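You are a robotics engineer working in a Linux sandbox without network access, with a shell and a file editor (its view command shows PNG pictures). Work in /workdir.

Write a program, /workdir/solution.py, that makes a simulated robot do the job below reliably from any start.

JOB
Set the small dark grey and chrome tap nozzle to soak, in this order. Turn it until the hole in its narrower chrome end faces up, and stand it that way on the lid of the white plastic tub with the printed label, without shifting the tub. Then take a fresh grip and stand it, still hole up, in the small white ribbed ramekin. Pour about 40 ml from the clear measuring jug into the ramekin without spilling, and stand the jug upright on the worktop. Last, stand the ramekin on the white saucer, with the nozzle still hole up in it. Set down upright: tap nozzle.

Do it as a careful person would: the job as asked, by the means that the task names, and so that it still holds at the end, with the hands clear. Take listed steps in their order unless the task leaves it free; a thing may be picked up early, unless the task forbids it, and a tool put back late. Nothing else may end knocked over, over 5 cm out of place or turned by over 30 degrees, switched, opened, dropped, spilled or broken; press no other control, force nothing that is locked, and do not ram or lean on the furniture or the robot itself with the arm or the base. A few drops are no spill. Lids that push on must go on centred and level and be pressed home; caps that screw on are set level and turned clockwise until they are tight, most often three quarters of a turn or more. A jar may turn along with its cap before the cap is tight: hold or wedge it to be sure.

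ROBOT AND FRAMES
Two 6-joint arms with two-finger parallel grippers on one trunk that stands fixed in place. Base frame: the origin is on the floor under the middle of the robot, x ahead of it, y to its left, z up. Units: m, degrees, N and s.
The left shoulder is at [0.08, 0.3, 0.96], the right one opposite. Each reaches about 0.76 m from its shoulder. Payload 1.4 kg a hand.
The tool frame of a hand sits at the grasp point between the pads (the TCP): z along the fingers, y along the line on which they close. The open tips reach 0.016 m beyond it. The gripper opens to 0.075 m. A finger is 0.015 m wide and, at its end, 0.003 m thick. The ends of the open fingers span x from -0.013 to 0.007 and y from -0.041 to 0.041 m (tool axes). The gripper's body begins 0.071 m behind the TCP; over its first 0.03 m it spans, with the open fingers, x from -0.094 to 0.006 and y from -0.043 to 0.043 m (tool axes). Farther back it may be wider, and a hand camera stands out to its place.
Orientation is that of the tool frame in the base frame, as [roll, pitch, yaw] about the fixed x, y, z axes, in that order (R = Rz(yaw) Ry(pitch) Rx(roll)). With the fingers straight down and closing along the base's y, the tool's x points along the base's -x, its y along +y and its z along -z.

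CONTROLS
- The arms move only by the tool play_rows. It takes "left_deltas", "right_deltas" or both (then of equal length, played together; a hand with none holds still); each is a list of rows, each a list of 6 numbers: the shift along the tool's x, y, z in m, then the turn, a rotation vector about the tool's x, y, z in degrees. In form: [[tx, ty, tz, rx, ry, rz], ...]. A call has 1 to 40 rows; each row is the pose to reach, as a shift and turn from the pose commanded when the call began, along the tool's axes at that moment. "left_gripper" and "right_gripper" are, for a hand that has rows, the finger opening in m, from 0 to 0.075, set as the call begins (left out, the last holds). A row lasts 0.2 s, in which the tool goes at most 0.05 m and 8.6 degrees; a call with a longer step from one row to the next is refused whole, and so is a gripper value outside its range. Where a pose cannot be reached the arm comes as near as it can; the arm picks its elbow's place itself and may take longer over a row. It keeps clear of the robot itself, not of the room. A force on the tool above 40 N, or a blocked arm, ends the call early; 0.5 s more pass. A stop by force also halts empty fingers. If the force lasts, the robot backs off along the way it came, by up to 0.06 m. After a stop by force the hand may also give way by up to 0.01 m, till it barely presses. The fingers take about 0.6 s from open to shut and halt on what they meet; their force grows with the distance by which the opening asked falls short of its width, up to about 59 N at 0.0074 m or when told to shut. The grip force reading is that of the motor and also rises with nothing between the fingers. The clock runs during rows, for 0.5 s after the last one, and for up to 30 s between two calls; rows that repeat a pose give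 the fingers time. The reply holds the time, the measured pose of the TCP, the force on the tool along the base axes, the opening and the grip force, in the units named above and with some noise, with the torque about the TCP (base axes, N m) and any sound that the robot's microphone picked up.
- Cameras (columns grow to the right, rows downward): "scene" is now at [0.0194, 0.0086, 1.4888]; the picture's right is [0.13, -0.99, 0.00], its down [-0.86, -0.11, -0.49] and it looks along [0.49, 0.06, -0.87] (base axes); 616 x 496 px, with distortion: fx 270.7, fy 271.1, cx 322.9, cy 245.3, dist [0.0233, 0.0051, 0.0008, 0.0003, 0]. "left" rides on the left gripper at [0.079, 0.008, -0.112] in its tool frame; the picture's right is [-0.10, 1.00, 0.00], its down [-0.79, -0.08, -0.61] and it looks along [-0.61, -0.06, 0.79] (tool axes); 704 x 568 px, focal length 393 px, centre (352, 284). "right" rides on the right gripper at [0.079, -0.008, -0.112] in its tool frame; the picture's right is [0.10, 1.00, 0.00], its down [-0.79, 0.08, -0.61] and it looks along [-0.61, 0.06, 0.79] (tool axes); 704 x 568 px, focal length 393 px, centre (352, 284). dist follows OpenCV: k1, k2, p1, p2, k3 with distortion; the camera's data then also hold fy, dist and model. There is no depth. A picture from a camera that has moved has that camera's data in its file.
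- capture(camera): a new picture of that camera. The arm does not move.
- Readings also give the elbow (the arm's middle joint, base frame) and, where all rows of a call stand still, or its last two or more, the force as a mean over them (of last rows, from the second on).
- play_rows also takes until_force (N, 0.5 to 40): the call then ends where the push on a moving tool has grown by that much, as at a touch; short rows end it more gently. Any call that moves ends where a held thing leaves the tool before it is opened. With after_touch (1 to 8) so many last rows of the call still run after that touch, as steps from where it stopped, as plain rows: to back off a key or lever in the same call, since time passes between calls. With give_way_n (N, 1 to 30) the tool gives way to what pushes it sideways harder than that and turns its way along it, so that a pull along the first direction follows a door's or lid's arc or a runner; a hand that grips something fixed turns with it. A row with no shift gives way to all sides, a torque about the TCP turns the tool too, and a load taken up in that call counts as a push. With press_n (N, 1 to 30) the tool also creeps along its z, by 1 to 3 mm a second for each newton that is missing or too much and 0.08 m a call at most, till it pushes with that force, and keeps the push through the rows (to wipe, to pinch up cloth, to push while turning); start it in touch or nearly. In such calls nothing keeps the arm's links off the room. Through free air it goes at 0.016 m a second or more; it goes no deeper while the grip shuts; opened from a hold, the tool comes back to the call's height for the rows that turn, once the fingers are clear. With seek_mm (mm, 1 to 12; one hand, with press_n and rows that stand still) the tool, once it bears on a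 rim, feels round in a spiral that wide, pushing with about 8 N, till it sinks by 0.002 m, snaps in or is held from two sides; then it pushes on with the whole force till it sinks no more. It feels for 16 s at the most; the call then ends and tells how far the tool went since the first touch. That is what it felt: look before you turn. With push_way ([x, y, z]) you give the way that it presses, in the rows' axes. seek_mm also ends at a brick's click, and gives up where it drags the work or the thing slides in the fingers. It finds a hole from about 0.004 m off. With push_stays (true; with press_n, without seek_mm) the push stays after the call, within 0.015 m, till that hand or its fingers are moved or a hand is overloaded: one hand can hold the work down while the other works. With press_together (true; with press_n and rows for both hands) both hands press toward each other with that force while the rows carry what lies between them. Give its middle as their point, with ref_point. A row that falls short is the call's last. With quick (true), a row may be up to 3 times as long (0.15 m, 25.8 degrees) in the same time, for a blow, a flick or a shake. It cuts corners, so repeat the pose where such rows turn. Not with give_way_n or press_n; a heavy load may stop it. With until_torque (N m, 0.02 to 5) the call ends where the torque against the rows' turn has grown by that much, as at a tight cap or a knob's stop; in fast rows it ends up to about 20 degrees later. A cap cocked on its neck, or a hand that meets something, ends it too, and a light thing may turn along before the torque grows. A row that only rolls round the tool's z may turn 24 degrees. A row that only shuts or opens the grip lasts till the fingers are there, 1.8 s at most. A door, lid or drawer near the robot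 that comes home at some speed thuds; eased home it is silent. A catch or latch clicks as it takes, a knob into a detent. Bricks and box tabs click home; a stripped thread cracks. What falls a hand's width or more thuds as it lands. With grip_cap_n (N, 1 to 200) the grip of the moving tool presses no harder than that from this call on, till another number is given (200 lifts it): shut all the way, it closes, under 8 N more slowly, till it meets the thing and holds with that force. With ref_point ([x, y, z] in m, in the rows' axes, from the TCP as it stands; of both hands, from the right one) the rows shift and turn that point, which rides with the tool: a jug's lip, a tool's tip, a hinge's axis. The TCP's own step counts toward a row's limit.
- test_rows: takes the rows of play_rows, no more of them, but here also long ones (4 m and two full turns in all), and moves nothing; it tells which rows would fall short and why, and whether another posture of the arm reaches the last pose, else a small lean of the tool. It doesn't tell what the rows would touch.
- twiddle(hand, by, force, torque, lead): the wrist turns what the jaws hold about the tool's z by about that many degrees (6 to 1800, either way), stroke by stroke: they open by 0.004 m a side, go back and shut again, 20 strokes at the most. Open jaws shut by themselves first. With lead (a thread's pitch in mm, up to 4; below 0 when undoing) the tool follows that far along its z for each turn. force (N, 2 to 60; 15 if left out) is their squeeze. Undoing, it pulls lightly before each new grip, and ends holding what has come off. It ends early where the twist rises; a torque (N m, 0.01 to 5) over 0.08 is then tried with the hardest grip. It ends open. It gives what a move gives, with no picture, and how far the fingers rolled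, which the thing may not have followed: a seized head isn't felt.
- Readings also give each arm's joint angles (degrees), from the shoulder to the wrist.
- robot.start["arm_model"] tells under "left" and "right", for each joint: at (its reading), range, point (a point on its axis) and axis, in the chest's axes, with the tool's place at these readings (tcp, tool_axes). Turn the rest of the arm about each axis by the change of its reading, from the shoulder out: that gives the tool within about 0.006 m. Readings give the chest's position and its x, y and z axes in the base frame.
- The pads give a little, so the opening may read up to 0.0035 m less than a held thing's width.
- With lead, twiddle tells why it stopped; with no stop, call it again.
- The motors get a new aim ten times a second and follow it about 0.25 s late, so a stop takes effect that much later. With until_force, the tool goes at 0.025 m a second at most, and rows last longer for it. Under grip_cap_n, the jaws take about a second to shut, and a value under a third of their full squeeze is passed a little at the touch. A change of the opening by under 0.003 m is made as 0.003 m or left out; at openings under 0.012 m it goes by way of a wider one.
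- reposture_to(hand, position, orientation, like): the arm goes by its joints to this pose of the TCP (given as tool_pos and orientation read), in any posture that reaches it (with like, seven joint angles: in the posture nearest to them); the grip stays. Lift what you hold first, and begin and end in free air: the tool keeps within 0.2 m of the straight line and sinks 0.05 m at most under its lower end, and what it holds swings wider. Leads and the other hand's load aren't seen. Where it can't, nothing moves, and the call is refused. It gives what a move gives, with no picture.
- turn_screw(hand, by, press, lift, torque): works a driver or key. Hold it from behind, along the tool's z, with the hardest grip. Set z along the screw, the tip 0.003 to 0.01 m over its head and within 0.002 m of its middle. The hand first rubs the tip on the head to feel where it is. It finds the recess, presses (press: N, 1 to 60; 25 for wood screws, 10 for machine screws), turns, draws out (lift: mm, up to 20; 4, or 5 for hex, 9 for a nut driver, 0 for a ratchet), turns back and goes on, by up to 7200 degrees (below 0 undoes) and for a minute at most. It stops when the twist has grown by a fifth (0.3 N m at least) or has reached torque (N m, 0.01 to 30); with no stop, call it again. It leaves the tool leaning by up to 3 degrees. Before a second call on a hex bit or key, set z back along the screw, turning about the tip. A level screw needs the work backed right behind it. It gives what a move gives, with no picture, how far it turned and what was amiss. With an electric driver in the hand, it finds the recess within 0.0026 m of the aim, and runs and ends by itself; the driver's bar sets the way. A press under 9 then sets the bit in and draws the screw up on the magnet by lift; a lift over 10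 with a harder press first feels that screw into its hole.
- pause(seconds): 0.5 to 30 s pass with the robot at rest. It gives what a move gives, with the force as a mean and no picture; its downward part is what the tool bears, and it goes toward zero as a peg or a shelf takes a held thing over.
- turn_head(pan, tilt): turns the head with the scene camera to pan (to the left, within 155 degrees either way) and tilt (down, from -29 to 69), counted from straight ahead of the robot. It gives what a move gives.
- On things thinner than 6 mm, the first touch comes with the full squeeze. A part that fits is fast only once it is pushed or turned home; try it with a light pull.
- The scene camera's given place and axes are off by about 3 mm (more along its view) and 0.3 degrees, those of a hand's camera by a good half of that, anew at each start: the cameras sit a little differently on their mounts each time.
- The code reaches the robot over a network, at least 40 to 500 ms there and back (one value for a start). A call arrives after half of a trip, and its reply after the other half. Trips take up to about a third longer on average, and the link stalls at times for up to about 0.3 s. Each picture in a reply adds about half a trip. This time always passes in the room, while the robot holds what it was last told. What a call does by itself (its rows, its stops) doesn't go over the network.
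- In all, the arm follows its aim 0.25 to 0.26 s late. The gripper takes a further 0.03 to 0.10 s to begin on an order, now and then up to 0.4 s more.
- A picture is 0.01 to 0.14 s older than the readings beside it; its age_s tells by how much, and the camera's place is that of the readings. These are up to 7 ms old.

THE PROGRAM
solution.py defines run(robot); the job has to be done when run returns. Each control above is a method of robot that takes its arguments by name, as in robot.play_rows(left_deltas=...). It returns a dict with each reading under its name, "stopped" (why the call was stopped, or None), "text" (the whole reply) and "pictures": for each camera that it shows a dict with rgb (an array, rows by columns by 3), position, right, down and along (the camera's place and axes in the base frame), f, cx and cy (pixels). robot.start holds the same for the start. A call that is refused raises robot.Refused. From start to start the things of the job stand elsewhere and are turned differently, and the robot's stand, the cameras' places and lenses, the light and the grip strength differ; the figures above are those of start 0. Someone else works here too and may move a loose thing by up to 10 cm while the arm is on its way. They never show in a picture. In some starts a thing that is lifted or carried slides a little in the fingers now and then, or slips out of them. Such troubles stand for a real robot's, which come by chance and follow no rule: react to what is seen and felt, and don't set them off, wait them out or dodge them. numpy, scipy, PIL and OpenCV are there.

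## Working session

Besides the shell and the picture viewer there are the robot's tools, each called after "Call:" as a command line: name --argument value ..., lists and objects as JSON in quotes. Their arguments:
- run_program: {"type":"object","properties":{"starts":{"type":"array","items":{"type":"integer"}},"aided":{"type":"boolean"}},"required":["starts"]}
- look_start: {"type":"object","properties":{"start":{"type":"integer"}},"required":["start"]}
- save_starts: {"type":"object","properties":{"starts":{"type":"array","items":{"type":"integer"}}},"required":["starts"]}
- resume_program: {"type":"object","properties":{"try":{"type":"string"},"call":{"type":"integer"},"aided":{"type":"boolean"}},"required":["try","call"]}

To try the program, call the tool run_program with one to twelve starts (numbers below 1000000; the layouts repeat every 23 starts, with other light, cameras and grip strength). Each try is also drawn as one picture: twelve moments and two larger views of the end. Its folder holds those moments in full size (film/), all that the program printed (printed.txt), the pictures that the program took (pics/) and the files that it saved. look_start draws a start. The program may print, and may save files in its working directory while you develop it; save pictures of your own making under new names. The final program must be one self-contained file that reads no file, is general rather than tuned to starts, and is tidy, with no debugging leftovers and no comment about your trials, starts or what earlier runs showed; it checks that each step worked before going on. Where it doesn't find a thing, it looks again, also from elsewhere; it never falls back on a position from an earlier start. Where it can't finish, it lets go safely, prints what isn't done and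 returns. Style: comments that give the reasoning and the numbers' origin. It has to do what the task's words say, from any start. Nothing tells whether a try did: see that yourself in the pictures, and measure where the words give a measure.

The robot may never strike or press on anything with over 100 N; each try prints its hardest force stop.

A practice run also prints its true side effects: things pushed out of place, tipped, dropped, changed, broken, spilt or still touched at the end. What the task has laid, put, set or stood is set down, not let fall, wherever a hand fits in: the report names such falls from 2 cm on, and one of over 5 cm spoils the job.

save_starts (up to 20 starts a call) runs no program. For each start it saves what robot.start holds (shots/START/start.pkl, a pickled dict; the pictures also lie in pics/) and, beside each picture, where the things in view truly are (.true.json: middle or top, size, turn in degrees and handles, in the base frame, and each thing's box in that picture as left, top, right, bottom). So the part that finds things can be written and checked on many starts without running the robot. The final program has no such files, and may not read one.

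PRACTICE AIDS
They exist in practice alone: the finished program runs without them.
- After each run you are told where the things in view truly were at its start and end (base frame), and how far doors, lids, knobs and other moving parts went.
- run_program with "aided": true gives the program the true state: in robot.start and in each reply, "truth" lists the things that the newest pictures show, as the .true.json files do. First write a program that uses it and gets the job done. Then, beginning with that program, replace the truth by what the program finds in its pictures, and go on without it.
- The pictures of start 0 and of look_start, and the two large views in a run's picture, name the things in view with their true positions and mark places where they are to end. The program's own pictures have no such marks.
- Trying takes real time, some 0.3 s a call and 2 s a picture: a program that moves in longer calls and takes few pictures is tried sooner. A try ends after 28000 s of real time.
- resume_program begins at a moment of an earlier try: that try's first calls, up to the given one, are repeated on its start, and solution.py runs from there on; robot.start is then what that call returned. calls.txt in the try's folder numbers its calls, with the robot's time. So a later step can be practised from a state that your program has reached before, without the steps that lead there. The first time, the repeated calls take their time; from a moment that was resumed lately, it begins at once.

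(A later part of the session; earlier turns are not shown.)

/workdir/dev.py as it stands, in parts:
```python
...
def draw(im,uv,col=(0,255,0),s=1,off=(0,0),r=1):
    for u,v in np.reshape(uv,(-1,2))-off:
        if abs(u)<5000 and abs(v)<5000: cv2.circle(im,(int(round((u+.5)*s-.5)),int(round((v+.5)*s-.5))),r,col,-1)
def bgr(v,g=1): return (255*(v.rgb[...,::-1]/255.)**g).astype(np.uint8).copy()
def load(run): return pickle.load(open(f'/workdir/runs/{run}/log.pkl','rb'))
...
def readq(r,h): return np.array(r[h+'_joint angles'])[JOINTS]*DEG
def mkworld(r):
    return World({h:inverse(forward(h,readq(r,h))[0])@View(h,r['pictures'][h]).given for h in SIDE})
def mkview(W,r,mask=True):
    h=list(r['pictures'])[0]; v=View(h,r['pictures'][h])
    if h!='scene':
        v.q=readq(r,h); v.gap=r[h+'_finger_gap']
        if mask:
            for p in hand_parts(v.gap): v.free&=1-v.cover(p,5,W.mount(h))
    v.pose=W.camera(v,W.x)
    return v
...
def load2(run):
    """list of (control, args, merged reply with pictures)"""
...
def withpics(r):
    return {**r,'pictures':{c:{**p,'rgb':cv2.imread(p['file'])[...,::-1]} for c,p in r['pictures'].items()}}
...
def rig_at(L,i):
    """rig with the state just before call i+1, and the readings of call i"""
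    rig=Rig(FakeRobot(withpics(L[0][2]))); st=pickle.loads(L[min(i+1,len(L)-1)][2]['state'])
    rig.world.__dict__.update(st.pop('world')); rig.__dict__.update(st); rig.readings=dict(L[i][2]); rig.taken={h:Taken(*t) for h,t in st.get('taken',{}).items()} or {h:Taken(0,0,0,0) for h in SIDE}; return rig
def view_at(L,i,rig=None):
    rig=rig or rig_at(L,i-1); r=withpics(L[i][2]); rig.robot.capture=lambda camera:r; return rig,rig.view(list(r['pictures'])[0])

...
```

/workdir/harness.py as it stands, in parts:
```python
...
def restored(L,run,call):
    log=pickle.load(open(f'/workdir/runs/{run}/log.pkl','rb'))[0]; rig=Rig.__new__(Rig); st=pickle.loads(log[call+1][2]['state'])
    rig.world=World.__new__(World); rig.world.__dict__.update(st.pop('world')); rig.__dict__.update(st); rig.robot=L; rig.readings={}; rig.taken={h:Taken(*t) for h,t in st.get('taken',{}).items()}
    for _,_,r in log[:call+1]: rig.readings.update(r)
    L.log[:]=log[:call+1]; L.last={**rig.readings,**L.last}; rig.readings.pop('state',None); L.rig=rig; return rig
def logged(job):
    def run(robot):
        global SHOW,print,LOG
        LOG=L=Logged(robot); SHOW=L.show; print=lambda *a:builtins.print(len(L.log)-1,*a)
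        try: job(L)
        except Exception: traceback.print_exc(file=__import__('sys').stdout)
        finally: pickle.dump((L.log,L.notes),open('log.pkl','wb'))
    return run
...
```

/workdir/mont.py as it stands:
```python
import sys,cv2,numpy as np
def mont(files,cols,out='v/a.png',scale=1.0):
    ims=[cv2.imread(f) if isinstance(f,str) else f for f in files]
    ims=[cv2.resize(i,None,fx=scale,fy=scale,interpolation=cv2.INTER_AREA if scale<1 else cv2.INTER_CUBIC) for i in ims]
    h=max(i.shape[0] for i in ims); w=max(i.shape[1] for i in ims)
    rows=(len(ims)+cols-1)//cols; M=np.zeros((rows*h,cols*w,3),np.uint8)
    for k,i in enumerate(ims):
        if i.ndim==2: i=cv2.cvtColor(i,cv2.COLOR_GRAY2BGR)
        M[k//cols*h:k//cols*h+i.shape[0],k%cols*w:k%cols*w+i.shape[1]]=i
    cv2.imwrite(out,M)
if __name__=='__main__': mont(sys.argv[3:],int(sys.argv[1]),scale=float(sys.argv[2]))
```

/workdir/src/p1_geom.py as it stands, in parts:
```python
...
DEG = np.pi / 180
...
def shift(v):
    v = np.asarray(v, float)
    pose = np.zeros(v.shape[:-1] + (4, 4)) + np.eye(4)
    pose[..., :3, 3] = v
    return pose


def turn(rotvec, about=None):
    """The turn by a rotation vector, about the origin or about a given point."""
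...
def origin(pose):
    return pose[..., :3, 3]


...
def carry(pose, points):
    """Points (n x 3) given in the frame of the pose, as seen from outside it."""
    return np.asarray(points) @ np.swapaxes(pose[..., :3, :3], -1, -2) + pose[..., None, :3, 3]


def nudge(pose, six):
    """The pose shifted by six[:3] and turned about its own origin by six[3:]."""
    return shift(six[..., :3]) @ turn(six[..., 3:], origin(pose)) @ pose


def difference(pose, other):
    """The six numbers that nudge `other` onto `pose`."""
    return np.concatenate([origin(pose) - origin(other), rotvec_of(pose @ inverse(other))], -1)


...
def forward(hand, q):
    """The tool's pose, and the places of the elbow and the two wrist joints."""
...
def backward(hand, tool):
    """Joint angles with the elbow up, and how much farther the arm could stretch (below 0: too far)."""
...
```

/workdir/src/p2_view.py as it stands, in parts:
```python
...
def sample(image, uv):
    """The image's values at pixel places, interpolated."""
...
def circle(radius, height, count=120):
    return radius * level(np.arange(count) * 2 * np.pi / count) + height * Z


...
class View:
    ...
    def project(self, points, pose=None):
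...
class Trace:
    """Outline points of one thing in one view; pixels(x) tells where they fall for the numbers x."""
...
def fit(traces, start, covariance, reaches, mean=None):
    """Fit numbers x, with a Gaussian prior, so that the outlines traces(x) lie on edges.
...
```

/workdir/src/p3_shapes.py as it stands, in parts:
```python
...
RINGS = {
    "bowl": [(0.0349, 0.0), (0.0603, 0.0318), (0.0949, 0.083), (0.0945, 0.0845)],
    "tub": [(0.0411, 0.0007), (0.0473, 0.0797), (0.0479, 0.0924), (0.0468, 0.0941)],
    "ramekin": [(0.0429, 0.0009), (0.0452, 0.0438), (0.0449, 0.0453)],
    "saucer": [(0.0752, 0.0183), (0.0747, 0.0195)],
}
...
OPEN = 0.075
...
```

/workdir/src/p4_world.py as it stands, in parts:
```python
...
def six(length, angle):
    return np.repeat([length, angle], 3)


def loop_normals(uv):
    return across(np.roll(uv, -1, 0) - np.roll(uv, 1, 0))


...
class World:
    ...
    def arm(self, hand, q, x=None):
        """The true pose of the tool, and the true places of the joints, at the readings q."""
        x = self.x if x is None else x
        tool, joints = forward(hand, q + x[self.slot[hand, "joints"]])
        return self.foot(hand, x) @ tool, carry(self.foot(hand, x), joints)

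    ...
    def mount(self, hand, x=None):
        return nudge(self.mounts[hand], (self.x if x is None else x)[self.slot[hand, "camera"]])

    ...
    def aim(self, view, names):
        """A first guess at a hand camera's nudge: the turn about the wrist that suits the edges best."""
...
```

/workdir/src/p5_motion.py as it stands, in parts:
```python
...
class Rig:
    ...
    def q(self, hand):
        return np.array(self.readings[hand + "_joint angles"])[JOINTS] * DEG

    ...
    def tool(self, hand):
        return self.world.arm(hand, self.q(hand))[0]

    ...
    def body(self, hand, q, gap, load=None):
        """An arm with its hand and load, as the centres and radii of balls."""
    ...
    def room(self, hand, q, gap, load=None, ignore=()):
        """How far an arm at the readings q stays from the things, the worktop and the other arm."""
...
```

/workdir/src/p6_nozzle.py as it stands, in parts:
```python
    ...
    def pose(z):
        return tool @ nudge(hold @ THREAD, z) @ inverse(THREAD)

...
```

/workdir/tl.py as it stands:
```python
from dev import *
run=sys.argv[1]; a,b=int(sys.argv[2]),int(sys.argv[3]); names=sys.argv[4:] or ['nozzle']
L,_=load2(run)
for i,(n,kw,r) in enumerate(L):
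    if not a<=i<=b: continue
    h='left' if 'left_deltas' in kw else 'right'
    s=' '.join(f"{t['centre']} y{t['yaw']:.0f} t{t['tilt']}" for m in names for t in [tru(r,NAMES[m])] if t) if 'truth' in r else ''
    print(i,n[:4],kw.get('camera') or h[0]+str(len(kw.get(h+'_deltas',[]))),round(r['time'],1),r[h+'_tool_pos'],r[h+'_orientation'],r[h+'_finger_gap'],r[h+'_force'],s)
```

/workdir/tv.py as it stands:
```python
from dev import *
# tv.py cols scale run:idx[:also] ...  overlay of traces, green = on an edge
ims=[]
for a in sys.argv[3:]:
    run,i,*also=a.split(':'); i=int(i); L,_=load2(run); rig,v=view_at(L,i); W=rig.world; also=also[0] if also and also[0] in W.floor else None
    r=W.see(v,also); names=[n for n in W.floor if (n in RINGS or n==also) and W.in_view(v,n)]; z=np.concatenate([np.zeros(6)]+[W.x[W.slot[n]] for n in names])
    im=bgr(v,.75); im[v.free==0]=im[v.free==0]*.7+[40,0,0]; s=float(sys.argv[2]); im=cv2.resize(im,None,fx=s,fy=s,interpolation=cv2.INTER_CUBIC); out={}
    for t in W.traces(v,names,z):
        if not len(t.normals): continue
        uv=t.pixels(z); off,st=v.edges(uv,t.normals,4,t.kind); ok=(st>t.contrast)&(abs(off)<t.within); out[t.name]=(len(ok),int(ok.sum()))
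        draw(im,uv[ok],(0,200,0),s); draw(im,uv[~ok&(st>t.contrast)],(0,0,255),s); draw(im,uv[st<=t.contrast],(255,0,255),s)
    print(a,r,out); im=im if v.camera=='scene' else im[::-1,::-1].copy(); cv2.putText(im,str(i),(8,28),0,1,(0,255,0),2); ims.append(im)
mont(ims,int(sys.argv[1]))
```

View /workdir/v/a.png

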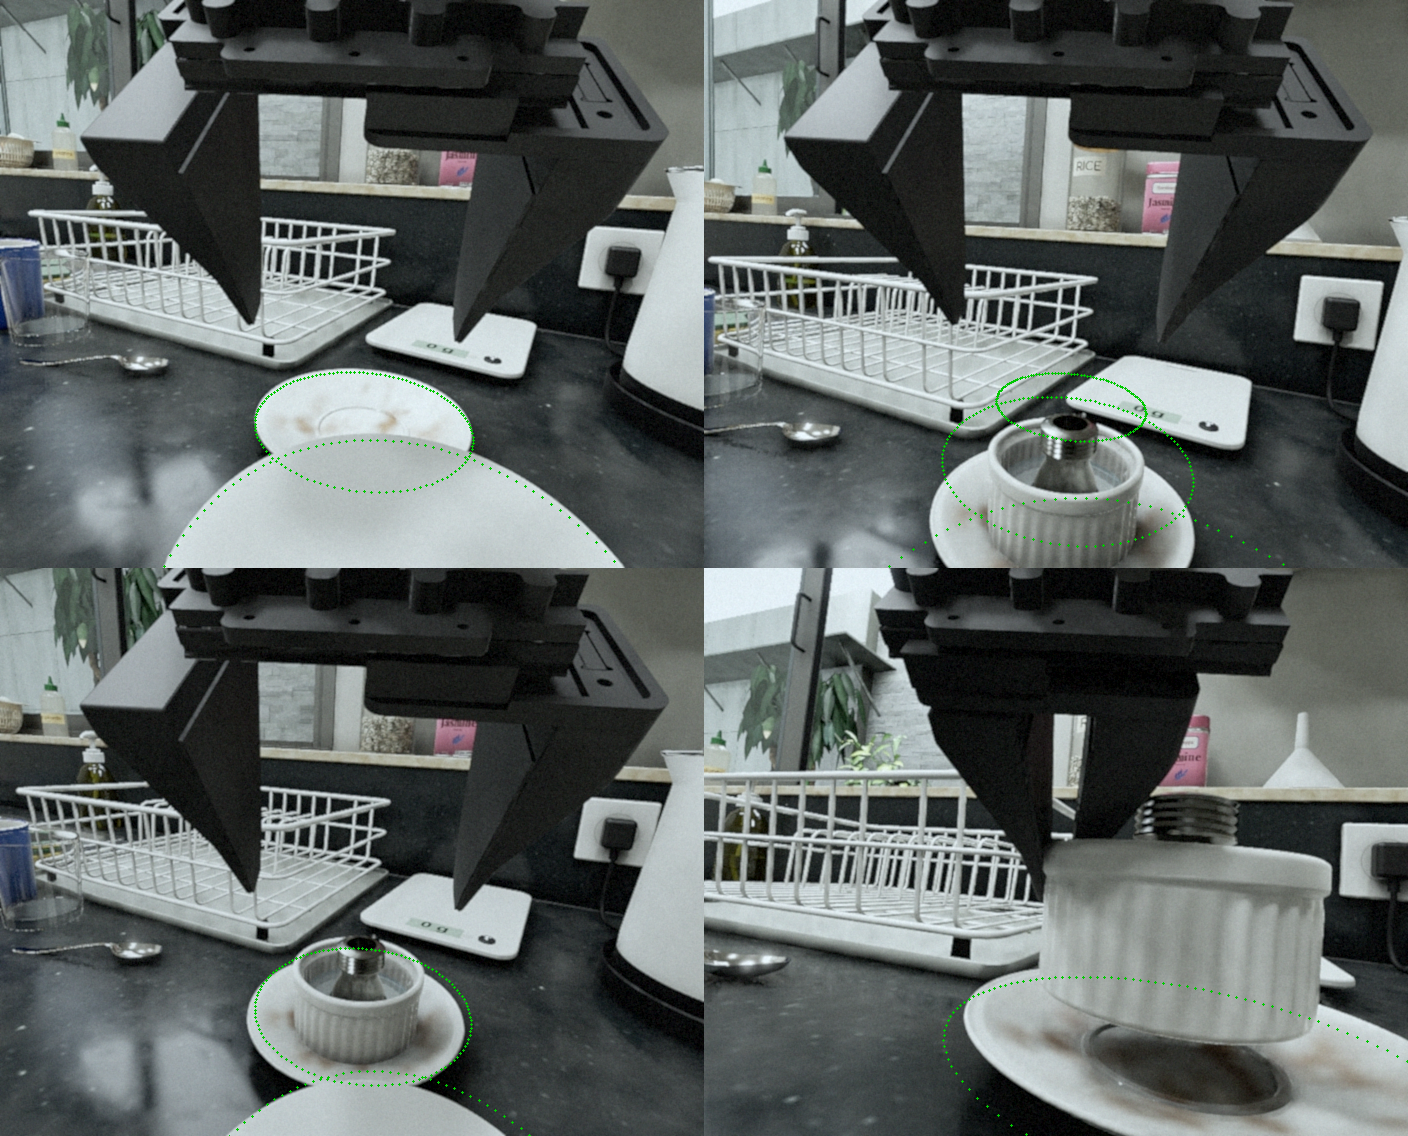

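```bash
cd /workdir && python3 tl.py 017_start17 186 200 tub ramekin; sed -n 186,200p runs/017_start17/calls.txt | cut -c1-200; cat > t45.py <<'E'
from dev import *
L,_=load2('017_start17')
for i in (163,188,190,199):
    rig=rig_at(L,i); W=rig.world; q=rig.q('right')
    print(i,'aim-q',((rig.aim['right']-q)/DEG).round(1),'cam',origin(rig.tool('right')@W.mount('right')),'tool',origin(rig.tool('right')),'room',rig.room('right',q,OPEN),L[i][2]['right_ft_torque'])
E
python3 t45.py
```

```text
186 play r8 432.9 [0.692, -0.0059, 0.9223] [-174.3, 62.5, -160.8] 0.0077 [8.4, 4.1, 0.8] [0.534, -0.132, 0.936] y-153 t0 [0.708, -0.056, 0.88] y165 t1
187 play r2 434.1 [0.692, -0.0061, 0.922] [-174.3, 62.4, -160.8] 0.0256 [1.0, 0.7, -0.1] [0.534, -0.132, 0.936] y-153 t0 [0.708, -0.056, 0.879] y165 t0
188 play r7 436.2 [0.6903, -0.0073, 0.9708] [-174.2, 62.2, -160.7] 0.0256 [-12.0, -6.8, -1.8] [0.534, -0.132, 0.936] y-153 t0 [0.708, -0.056, 0.879] y165 t0
189 play r9 438.6 [0.6202, -0.0732, 1.0054] [-174.4, 49.6, -155.9] 0.075 [7.4, 3.8, 3.9] [0.534, -0.132, 0.936] y-153 t0 [0.708, -0.056, 0.879] y165 t0
190 capt right 438.6 [0.6202, -0.0732, 1.0054] [-174.4, 49.6, -155.9] 0.075 [7.4, 3.8, 3.9] [0.534, -0.132, 0.936] y-153 t0 [0.708, -0.056, 0.879] y165 t0
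191 play r34 446.8 [0.0865, -0.595, 1.1177] [180.0, 34.9, 95.1] 0.075 [1.1, -2.0, 3.1] [0.534, -0.132, 0.936] y-153 t0 [0.708, -0.056, 0.879] y165 t0
192 turn r0 447.9 [0.0865, -0.595, 1.1177] [180.0, 34.9, 95.1] 0.075 [0.9, -1.5, 2.4] [0.534, -0.132, 0.936] y-153 t0 [0.708, -0.056, 0.879] y165 t0
193 capt scene 447.9 [0.0865, -0.595, 1.1177] [180.0, 34.9, 95.1] 0.075 [0.9, -1.5, 2.4] [0.534, -0.132, 0.936] y-153 t0 [0.708, -0.056, 0.879] y165 t0
194 turn r0 450.6 [0.0861, -0.595, 1.1176] [-180.0, 34.8, 95.1] 0.075 [1.1, -0.9, 2.5] [0.534, -0.132, 0.936] y-153 t0 [0.708, -0.056, 0.879] y165 t0
195 capt scene 450.6 [0.0861, -0.595, 1.1176] [-180.0, 34.8, 95.1] 0.075 [1.1, -0.9, 2.5] [0.534, -0.132, 0.936] y-153 t0 [0.708, -0.056, 0.879] y165 t0
196 turn r0 453.2 [0.086, -0.595, 1.1175] [-180.0, 34.8, 95.0] 0.075 [0.0, -1.5, 1.6] [0.534, -0.132, 0.936] y-153 t0 [0.708, -0.056, 0.879] y165 t0
197 capt scene 453.2 [0.086, -0.595, 1.1175] [-180.0, 34.8, 95.0] 0.075 [0.0, -1.5, 1.6] [0.534, -0.132, 0.936] y-153 t0 [0.708, -0.056, 0.879] y165 t0
198 play r34 462.1 [0.6015, -0.0818, 1.0237] [-175.1, 43.6, -156.8] 0.075 [-2.8, -2.2, -1.2] [0.534, -0.132, 0.936] y-153 t0 [0.708, -0.056, 0.879] y165 t0
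199 capt right 462.1 [0.6015, -0.0818, 1.0237] [-175.1, 43.6, -156.8] 0.075 [-2.8, -2.2, -1.2] [0.534, -0.132, 0.936] y-153 t0 [0.708, -0.056, 0.879] y165 t0
200 play r33 470.2 [0.0872, -0.5942, 1.1185] [-179.9, 34.8, 95.1] 0.075 [3.0, -4.1, 5.5] [0.534, -0.132, 0.936] y-153 t0 [0.708, -0.056, 0.879] y165 t0
186 432.9 s play_rows
187 434.1 s play_rows
188 436.2 s play_rows
189 438.6 s play_rows
190 438.9 s capture
191 446.8 s play_rows
192 447.9 s turn_head
193 448.0 s capture
194 450.6 s turn_head
195 450.7 s capture
196 453.2 s turn_head
197 453.3 s capture
198 462.1 s play_rows
199 462.2 s capture
200 470.2 s play_rows
163 aim-q [23.5  0.3 -3.9 24.2 -0.5  0.4] cam [ 0.466  -0.1459  1.0146] tool [ 0.5893 -0.0932  0.983 ] room 0.03500000014901161 [0.03, -0.03, 0.0]
188 aim-q [ -4.5 -23.5  27.    8.6  -8.2  -4.7] cam [ 0.5615 -0.0605  0.9361] tool [ 0.6922 -0.0166  0.9419] room 0.006000000208616258 [0.05, -0.08, -0.01]
190 aim-q [-108.7  -53.8   34.8   34.    -5.3    0.6] cam [ 0.4929 -0.1349  1.0059] tool [ 0.6177 -0.0813  0.9819] room 0.04300000068545341 [0.02, 0.02, -0.07]
199 aim-q [-108.6  -57.8   49.8   17.    -5.1    0.1] cam [ 0.4761 -0.1443  1.0423] tool [ 0.5989 -0.0935  1.0051] room 0.056080300360918045 [-0.01, 0.0, 0.05]
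```

```bash
cd /workdir && cat > t46.py <<'E'
from dev import *
L,_=load2('017_start17'); i=190
rig,v=view_at(L,i); W=rig.world; q=rig.q('right')
print(q/DEG, L[i-1][1]['right_deltas'])
base=v.pose.copy(); ims=[]
for j in (1,2,3):
  for d in (-7,):
    dq=np.zeros(6); dq[j]=d*DEG
    v.pose=W.arm('right',q+dq)[0]@W.mount('right')
    im=bgr(v,.8)
    for n in W.floor:
        if n in RINGS: draw(im,v.project(carry(W.pose(n),circle(*RINGS[n][-1]))),(0,200,0))
    ims.append(im[::-1,::-1].copy())
q0=readq(L[188][2],'right')
for f in (.5,):
    v.pose=W.arm('right',q0+f*(q-q0))[0]@W.mount('right')
    im=bgr(v,.8)
    for n in W.floor:
        if n in RINGS: draw(im,v.project(carry(W.pose(n),circle(*RINGS[n][-1]))),(0,200,0))
    ims.append(im[::-1,::-1].copy())
mont([m[250:] for m in ims],2)
E
python3 t46.py
```

```text
[23.5 43.4 50.6 36.4 95.2 -0.4] [[-0.0047919781757439495, -0.0013842197243559007, -0.00427238420226092, -0.0765197373287183, -0.24519674401605096, -0.035197041895409675], [-0.015544608884149325, -0.0028259396540003257, -0.011498177541243132, -0.17874856854732285, -1.1238259731933498, 0.10524671316375342], [-0.03240933564840742, -0.004012406674243574, -0.02161430907213653, -0.2910688537109436, -2.7551356622179135, 0.4861078571070537], [-0.04425910129451882, -0.0092891625156436, -0.03563411909033316, -0.6521504525644182, -2.912626445691193, 0.3047047170155411], [-0.029444346410731015, -0.023071267191140832, -0.051534097645198076, -1.6273185791052631, 1.882669894725726, -1.3824951610567622], [-0.013997838798231799, -0.03530001314446335, -0.06890268050233318, -2.6491093317017715, 6.24594294241579, -2.6644251618270585], [-0.002259110020595534, -0.04347166699824673, -0.08245065970986337, -3.429658921644687, 9.259628758386272, -3.4094284799880867], [0.005624637716925562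, -0.04850714877708773, -0.09167065873461758, -3.9559870853224073, 11.170566903966643, -3.8229280483663652], [0.009582060781013757, -0.05090889074874255, -0.09632924557096566, -4.220868305169686, 12.099804279893414, -4.00722042796719]]
```

View /workdir/v/a.png

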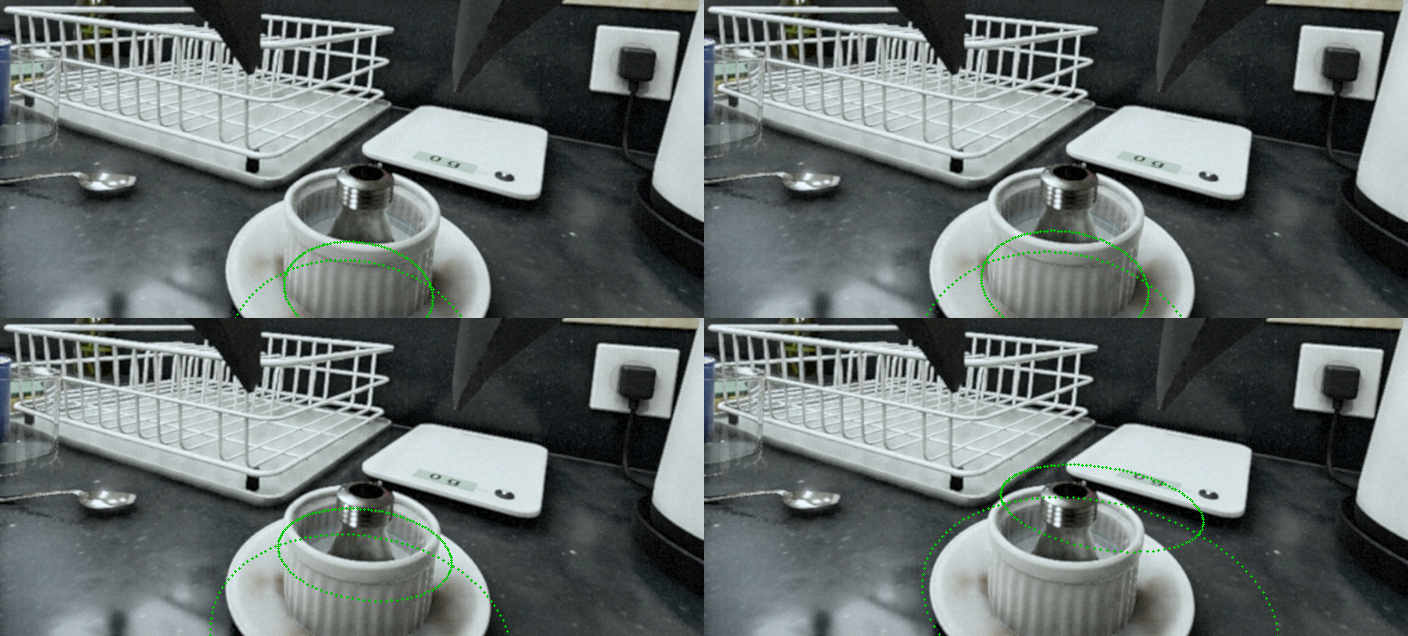

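```bash
cd /workdir && cat > t46.py <<'E'
from dev import *
from scipy.optimize import least_squares
L,_=load2('017_start17'); i=190
rig,v=view_at(L,i); W=rig.world; q=rig.q('right')
base=v.pose.copy(); ims=[]
for j,d in ((1,-3),(2,-3.5),(3,-5)):
    dq=np.zeros(6); dq[j]=d*DEG
    v.pose=W.arm('right',q+dq)[0]@W.mount('right')
    def tr(z):
        cam=nudge(v.pose,z); out=[]
        for n,pts in (('saucer',circle(.0752,.0185)),('ramekin',circle(.0452,.0445))):
            p=carry(W.pose(n),pts); uv=v.project(p,cam); nn=loop_normals(uv); nn=nn*np.sign(((uv-uv.mean(0))*nn).sum(1))[:,None]
            ok=sample(v.free,uv)>0
            out.append(Trace(n,v,lambda z,p=p[ok]:v.project(p,nudge(v.pose,z)),nn[ok],'light',10))
        return out
    z,C,s=fit(tr,np.zeros(6),np.diag(six(.02,3*DEG)**2),(20,12,7,4,3,3))
    cam=nudge(v.pose,z); d=difference(cam,base); print(j,s,d[:3]*1e3,d[3:]/DEG,np.sqrt(np.diag(C))*[1e3,1e3,1e3,57,57,57])
    im=bgr(v,.8)
    for n in W.floor:
        if n in RINGS: draw(im,v.project(carry(W.pose(n),circle(*RINGS[n][-1])),cam),(0,200,0))
    ims.append(im[::-1,::-1].copy())
for j in range(6):
    dq=np.zeros(6); dq[j]=DEG; d=difference(W.arm('right',q+dq)[0]@W.mount('right'),base); print(j,d[:3]*1e3,d[3:]/DEG)
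mont([m[250:] for m in ims],2)
p=L[i][2]['pictures']['right']; print({k:p[k] for k in p if k!='file'})
print(json.load(open(p['file'].replace('.png','.json'))))
E
python3 t46.py; ls runs/017_start17/pics | sed -n '/^2[12]/p' | tr '\n' ' '
```

```text
1 {'saucer': (85, 56), 'ramekin': (120, 100)} [ 6.6491  0.8226 15.5611] [ 1.3693 -2.0886 -0.1724] [3.5275 9.3808 0.7573 0.1452 0.1683 2.5822]
2 {'saucer': (85, 56), 'ramekin': (120, 100)} [ 6.6036  0.8922 15.5104] [ 1.3732 -2.1    -0.1934] [3.5243 9.3823 0.7573 0.1469 0.1682 2.582 ]
3 {'saucer': (85, 56), 'ramekin': (120, 100)} [ 6.5981  0.9031 15.4619] [ 1.3751 -2.1098 -0.1951] [3.5236 9.3827 0.7584 0.1559 0.169  2.5815]
0 [-3.0466  7.2898 -0.0781] [-0.0092  0.0068  0.9999]
1 [ 0.8421  0.27   -7.554 ] [-0.3845  0.9231 -0.0099]
2 [-2.1994 -0.9622 -4.3197] [-0.3845  0.9231 -0.0099]
3 [-2.8827 -1.2004  0.0228] [-0.3845  0.9231 -0.0099]
4 [ 0.3209 -0.8931  0.0578] [-0.6587 -0.2818 -0.6976]
5 [-0.8264  2.0116 -0.0656] [ 0.6535  0.2451 -0.7161]
{'position': array([ 0.4941, -0.1261,  1.0188]), 'right': array([-0.3937,  0.9088, -0.1374]), 'down': array([-0.0084,  0.146 ,  0.9892]), 'along': array([ 0.9192,  0.3907, -0.0498]), 'f': 393.0, 'cx': 352.0, 'cy': 284.0, 'age_s': 0.048}
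{'position': [0.4941, -0.1261, 1.0188], 'right': [-0.3937, 0.9088, -0.1374], 'down': [-0.0084, 0.146, 0.9892], 'along': [0.9192, 0.3907, -0.0498], 'f': 393.0, 'cx': 352.0, 'cy': 284.0, 'age_s': 0.048}
224_right.json 224_right.png 227_scene.json 227_scene.png 229_scene.json 229_scene.png 
```

View /workdir/v/a.png

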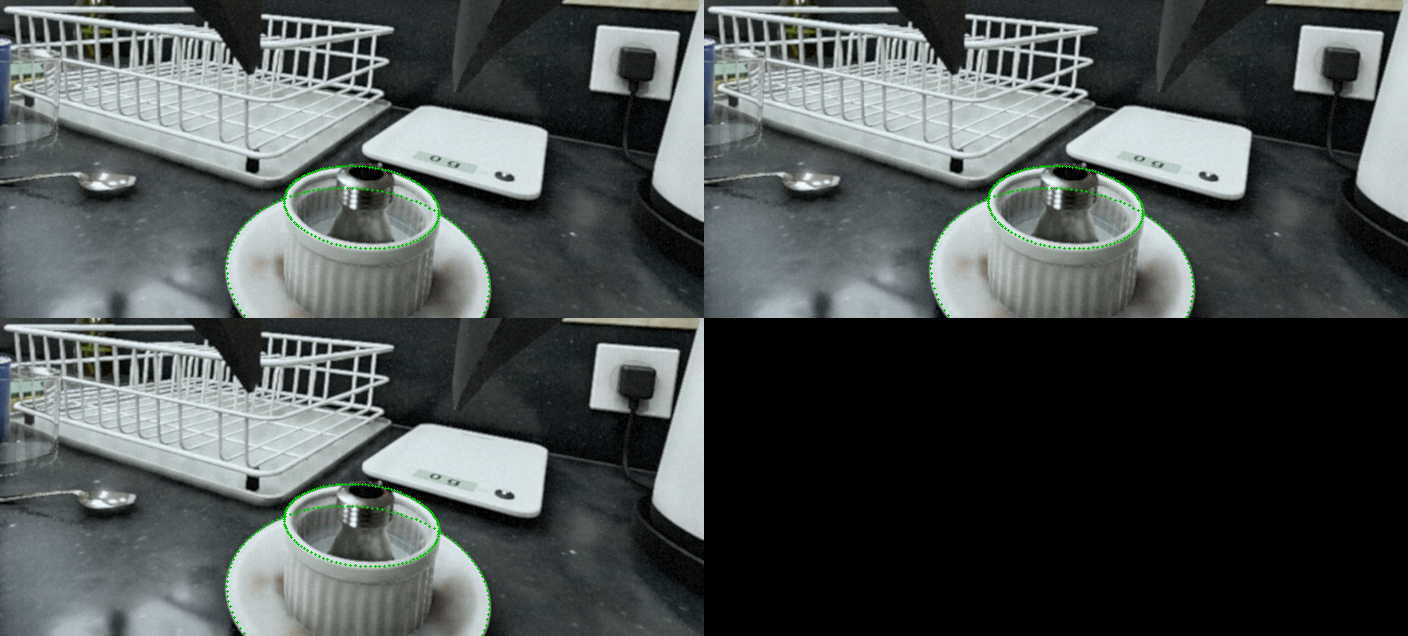

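```bash
cd /workdir && cat > e11.py <<'E'
def job(L):
    rig=restored(L,'017_start17',188)
    log=pickle.load(open('/workdir/runs/017_start17/log.pkl','rb'))[0]
    L.play_rows(**log[189][1])
    for k in range(4): L.capture(camera='right')
    L.pause(seconds=1.0); L.capture(camera='right')
    L.pause(seconds=3.0); L.capture(camera='right')
run=logged(job)
E
cat src/p*.py harness.py e11.py > solution.py
```

```text
(no output)
```

Call:
resume_program --try "017_start17" --call 188 --aided true

```text
start 17: the program ran to its end; ended at 445 s after 9 calls; force stops 0; side effects: none; picture: runs/018_start17/film.png
truly, at the start (base frame, m): tap nozzle middle [0.555, -0.302, 0.876], turned 159.0 degrees; tub lid middle [0.534, -0.132, 0.936], turned -153.0 degrees; ramekin top [0.423, 0.042, 0.858], turned 169.0 degrees; measuring jug middle [0.531, 0.289, 0.922], turned -89.0 degrees; ramekin middle [0.423, 0.042, 0.873], turned 169.0 degrees; right worktop top [0.72, -0.15, 0.85], turned -90.0 degrees; used saucer top [0.709, -0.055, 0.856], turned 4.0 degrees; noodle bowl middle [0.55, -0.3, 0.892], turned -90.0 degrees; scouring paste tub middle [0.534, -0.132, 0.896], turned -153.0 degrees; top drawer middle [0.674, 0.25, 0.734], slid to 0.0 (shut 0.0, open 0.575); teaspoon middle [0.685, 0.205, 0.857], turned -68.0 degrees; tumbler middle [0.715, 0.325, 0.896], turned -90.0 degrees; mug middle [0.695, 0.42, 0.897], turned 145.0 degrees; left food cupboard door middle [0.429, -0.251, 0.486], turned to 0.0 degrees (shut 0.0, open 108.0)
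truly, at the end (base frame, m): tap nozzle middle [0.703, -0.059, 0.893], turned -95.0 degrees; tub lid middle [0.534, -0.132, 0.936], turned -153.0 degrees; ramekin top [0.708, -0.056, 0.864], turned 165.0 degrees; measuring jug middle [0.514, 0.309, 0.922], turned 162.0 degrees; ramekin middle [0.708, -0.056, 0.879], turned 165.0 degrees; right worktop top [0.72, -0.15, 0.85], turned -90.0 degrees; used saucer top [0.708, -0.055, 0.856], turned 4.0 degrees; scouring paste tub middle [0.534, -0.132, 0.896], turned -153.0 degrees; saucer middle [0.708, -0.055, 0.86], turned 4.0 degrees; noodle bowl middle [0.55, -0.3, 0.892], turned -90.0 degrees; kitchen scale tare button middle [0.875, -0.129, 0.869], slid to -0.0 (shut 0.0, open 0.002); teaspoon middle [0.685, 0.205, 0.857], turned -68.0 degrees; kitchen scale middle [0.965, -0.08, 0.859], turned -94.0 degrees; kettle lid middle [0.891, -0.325, 1.065], turned to -0.0 degrees (shut 0.0, open 82.0); kettle middle [0.89, -0.353, 0.964], turned -90.0 degrees; kettle base middle [0.89, -0.322, 0.861], turned -90.0 degrees
truly, parts that move: top drawer slides from 0 (shut) to 575 (open) mm: 0 at the start, 0 to 0 on the way, 0 at the end; left food cupboard door turns from 0 (shut) to 108 (open) degrees: 0 at the start, 0 to 0 on the way, 0 at the end; kettle switch turns from 0 (shut) to 14 (open) degrees: 0 at the start, 0 to 0 on the way, 0 at the end; kettle lid turns from 0 (shut) to 82 (open) degrees: -0 at the start, -0 to -0 on the way, -0 at the end; electric pot heat dial turns from 210 (shut) to 0 (open) degrees: 210 at the start, 210 to 210 on the way, 210 at the end; second drawer slides from 0 (shut) to 575 (open) mm: 0 at the start, 0 to 0 on the way, 0 at the end; kitchen scale tare button slides from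 0 (shut) to 2 (open) mm: -0 at the start, -0 to -0 on the way, -0 at the end
```

```bash
cd /workdir && cat runs/018_start17/printed.txt; ls runs/018_start17/pics; cat > t47.py <<'E'
from dev import *
L0,_=load2('017_start17'); rig,v=view_at(L0,190); W=rig.world
L,_=load2('018_start17')
for i in range(189,len(L)):
    if L[i][0]!='capture': continue
    r=withpics(L[i][2]); v=mkview(W,r); base=v.pose.copy(); best=None
    for d in (0,-1.5,-3):
        dq=np.zeros(6); dq[1]=d*DEG
        v.pose=W.arm('right',v.q+dq)[0]@W.mount('right')
        def tr(z):
            cam=nudge(v.pose,z); out=[]
            for n,pts in (('saucer',circle(.0752,.0185)),('ramekin',circle(.0452,.0445))):
                p=carry(W.pose(n),pts); uv=v.project(p,cam); nn=loop_normals(uv); nn=nn*np.sign(((uv-uv.mean(0))*nn).sum(1))[:,None]
                ok=sample(v.free,uv)>0
                out.append(Trace(n,v,lambda z,p=p[ok]:v.project(p,nudge(v.pose,z)),nn[ok],'light',10))
            return out
        z,C,s=fit(tr,np.zeros(6),np.diag(six(.02,3*DEG)**2),(20,12,7,4,3,3))
        sc=s['ramekin'][1]+s['saucer'][1]
        if best is None or sc>best[0]: best=sc,difference(nudge(v.pose,z),base)
    print(i,r['time'],r['pictures']['right']['age_s'],v.q/DEG,best[0],best[1][:3]*1e3,best[1][3:]/DEG)
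E
python3 t47.py
```

```text
226_right.json
226_right.png
227_right.json
227_right.png
228_right.json
228_right.png
229_right.json
229_right.png
231_right.json
231_right.png
233_right.json
233_right.png
190 438.8 0.045 [23.5 42.8 51.9 35.8 95.1 -0.2] 161 [ 6.1405  0.1778 14.7693] [ 1.2176 -1.8237 -0.2278]
191 438.8 0.053 [23.5 42.8 51.9 35.8 95.1 -0.2] 173 [ 3.4761 -0.8524  9.1777] [ 0.7759 -0.6586 -0.2296]
192 438.8 0.04 [23.5 42.8 51.9 35.8 95.1 -0.2] 173 [ 1.9589 -1.3745  5.9106] [ 0.526  -0.0106 -0.2477]
193 438.8 0.041 [23.5 42.8 51.9 35.8 95.1 -0.2] 173 [ 1.8879 -1.3356  5.7268] [ 0.5146 -0.055  -0.2487]
195 441.2 0.036 [23.4 42.8 51.7 35.8 95.1 -0.3] 171 [ 1.2266 -0.8843  5.0438] [ 0.4899  0.2478 -0.1785]
197 445.1 0.027 [23.4 42.8 51.7 35.8 95.1 -0.3] 169 [ 1.0562 -1.119   4.6821] [ 0.4818  0.2476 -0.2003]
```

```bash
cd /workdir && python3 tl.py 017_start17 32 43 nozzle tub
```

```text
32 play r1 72.3 [0.5137, -0.108, 1.0177] [-175.4, -68.4, -49.9] 0.0314 [3.2, 8.7, 1.0] [0.533, -0.134, 0.974] y-76 t0 [0.534, -0.132, 0.936] y-153 t0
33 play r2 73.5 [0.5139, -0.1085, 1.0173] [-175.5, -68.3, -49.8] 0.0483 [-0.2, -0.1, -0.1] [0.533, -0.134, 0.974] y-76 t0 [0.534, -0.132, 0.936] y-153 t0
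34 play r8 75.8 [0.4865, -0.0718, 1.0357] [-175.6, -68.0, -49.0] 0.0483 [-3.3, -6.6, -0.8] [0.533, -0.134, 0.974] y-76 t0 [0.534, -0.132, 0.936] y-153 t0
35 play r26 81.7 [0.4964, -0.1302, 1.0372] [-175.1, 25.2, -156.0] 0.075 [2.2, 2.0, 0.5] [0.536, -0.16, 0.974] y-103 t0 [0.534, -0.132, 0.936] y-153 t0
36 capt right 81.7 [0.4964, -0.1302, 1.0372] [-175.1, 25.2, -156.0] 0.075 [2.2, 2.0, 0.5] [0.536, -0.16, 0.974] y-103 t0 [0.534, -0.132, 0.936] y-153 t0
37 play r11 86.9 [0.3836, 0.0265, 1.0024] [-175.6, 30.2, -133.3] 0.075 [-3.3, -3.5, -1.2] [0.536, -0.16, 0.974] y-103 t0 [0.534, -0.132, 0.936] y-153 t0
38 capt right 86.9 [0.3836, 0.0265, 1.0024] [-175.6, 30.2, -133.3] 0.075 [-3.3, -3.5, -1.2] [0.536, -0.16, 0.974] y-103 t0 [0.534, -0.132, 0.936] y-153 t0
39 play r10 90.1 [0.4926, -0.1286, 1.0339] [-175.7, 24.5, -156.1] 0.075 [-2.2, -0.7, -0.9] [0.536, -0.16, 0.974] y-103 t0 [0.534, -0.132, 0.936] y-153 t0
40 capt right 90.1 [0.4926, -0.1286, 1.0339] [-175.7, 24.5, -156.1] 0.075 [-2.2, -0.7, -0.9] [0.536, -0.16, 0.974] y-103 t0 [0.534, -0.132, 0.936] y-153 t0
41 play r5 94.0 [0.5021, -0.1683, 1.0517] [-173.9, 38.4, -155.8] 0.044 [4.7, 1.5, 3.2] [0.536, -0.16, 0.974] y-103 t0 [0.534, -0.132, 0.936] y-153 t0
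42 capt right 94.0 [0.5021, -0.1683, 1.0517] [-173.9, 38.4, -155.8] 0.044 [4.7, 1.5, 3.2] [0.536, -0.16, 0.974] y-103 t0 [0.534, -0.132, 0.936] y-153 t0
43 play r11 97.6 [0.5154, -0.1646, 1.0379] [-173.7, 39.4, -154.7] 0.044 [-1.1, 1.4, 2.2] [0.536, -0.16, 0.974] y-103 t0 [0.534, -0.132, 0.936] y-153 t0
```

```bash
cd /workdir && cat > t48.py <<'E'
from dev import *
run=sys.argv[1]; i=int(sys.argv[2]); hand='right'
L,_=load2(run); rig=rig_at(L,i-2); W=rig.world; print(list(W.floor), list(rig_at(L,i-1).world.floor))
aim=rig_at(L,i-2).aim[hand]; base=forward(hand,aim)[0]
rows=np.array(L[i][1][hand+'_deltas']); P=base@shift(rows[:,:3])@turn(rows[:,3:]*DEG)
q=backward(hand,P)[0]
c,r=rig.body(hand,q,OPEN)
print((W.room(c,r,[n for n in W.floor if n!='nozzle']+['worktop'])*1e3).round(0))
print((W.room(c,r,['nozzle'])*1e3).round(0))
E
python3 t48.py 017_start17 35
```

```text
['bowl', 'saucer', 'tub', 'ramekin', 'jug', 'nozzle'] ['bowl', 'saucer', 'tub', 'ramekin', 'jug']
[40. 37. 29. 20. 13. 10.  8.  8.  7.  6.  5.  7.  7.  9. 12. 14. 17. 19. 23. 26. 28. 30. 31. 32. 32. 33.]
[62. 62. 59. 55. 51. 48. 45. 42. 39. 37. 35. 34. 32. 32. 30. 31. 31. 33. 36. 40. 45. 51. 58. 64. 68. 69.]
```

```bash
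cd /workdir && python3 tv.py 3 0.75 017_start17:26 017_start17:27 017_start17:42:nozzle 017_start17:14 017_start17:16 017_start17:94
```

```text
017_start17:26 {'bowl': True, 'saucer': True} {'bowl': (135, 135), 'saucer': (131, 131)}
017_start17:27 {'bowl': True, 'ramekin': True} {'bowl': (21, 20), 'ramekin': (27, 26)}
017_start17:42:nozzle {'bowl': True, 'saucer': True, 'tub': False, 'nozzle': True} {'bowl': (39, 39), 'saucer': (26, 26), 'tub': (76, 40), 'nozzle': (83, 73)}
017_start17:14 {'bowl': True, 'saucer': True, 'tub': False} {'bowl': (122, 122), 'saucer': (56, 56), 'tub': (77, 48)}
017_start17:16 {'bowl': True, 'tub': True} {'bowl': (96, 96), 'saucer': (5, 5), 'tub': (73, 61)}
017_start17:94 {} {}
```

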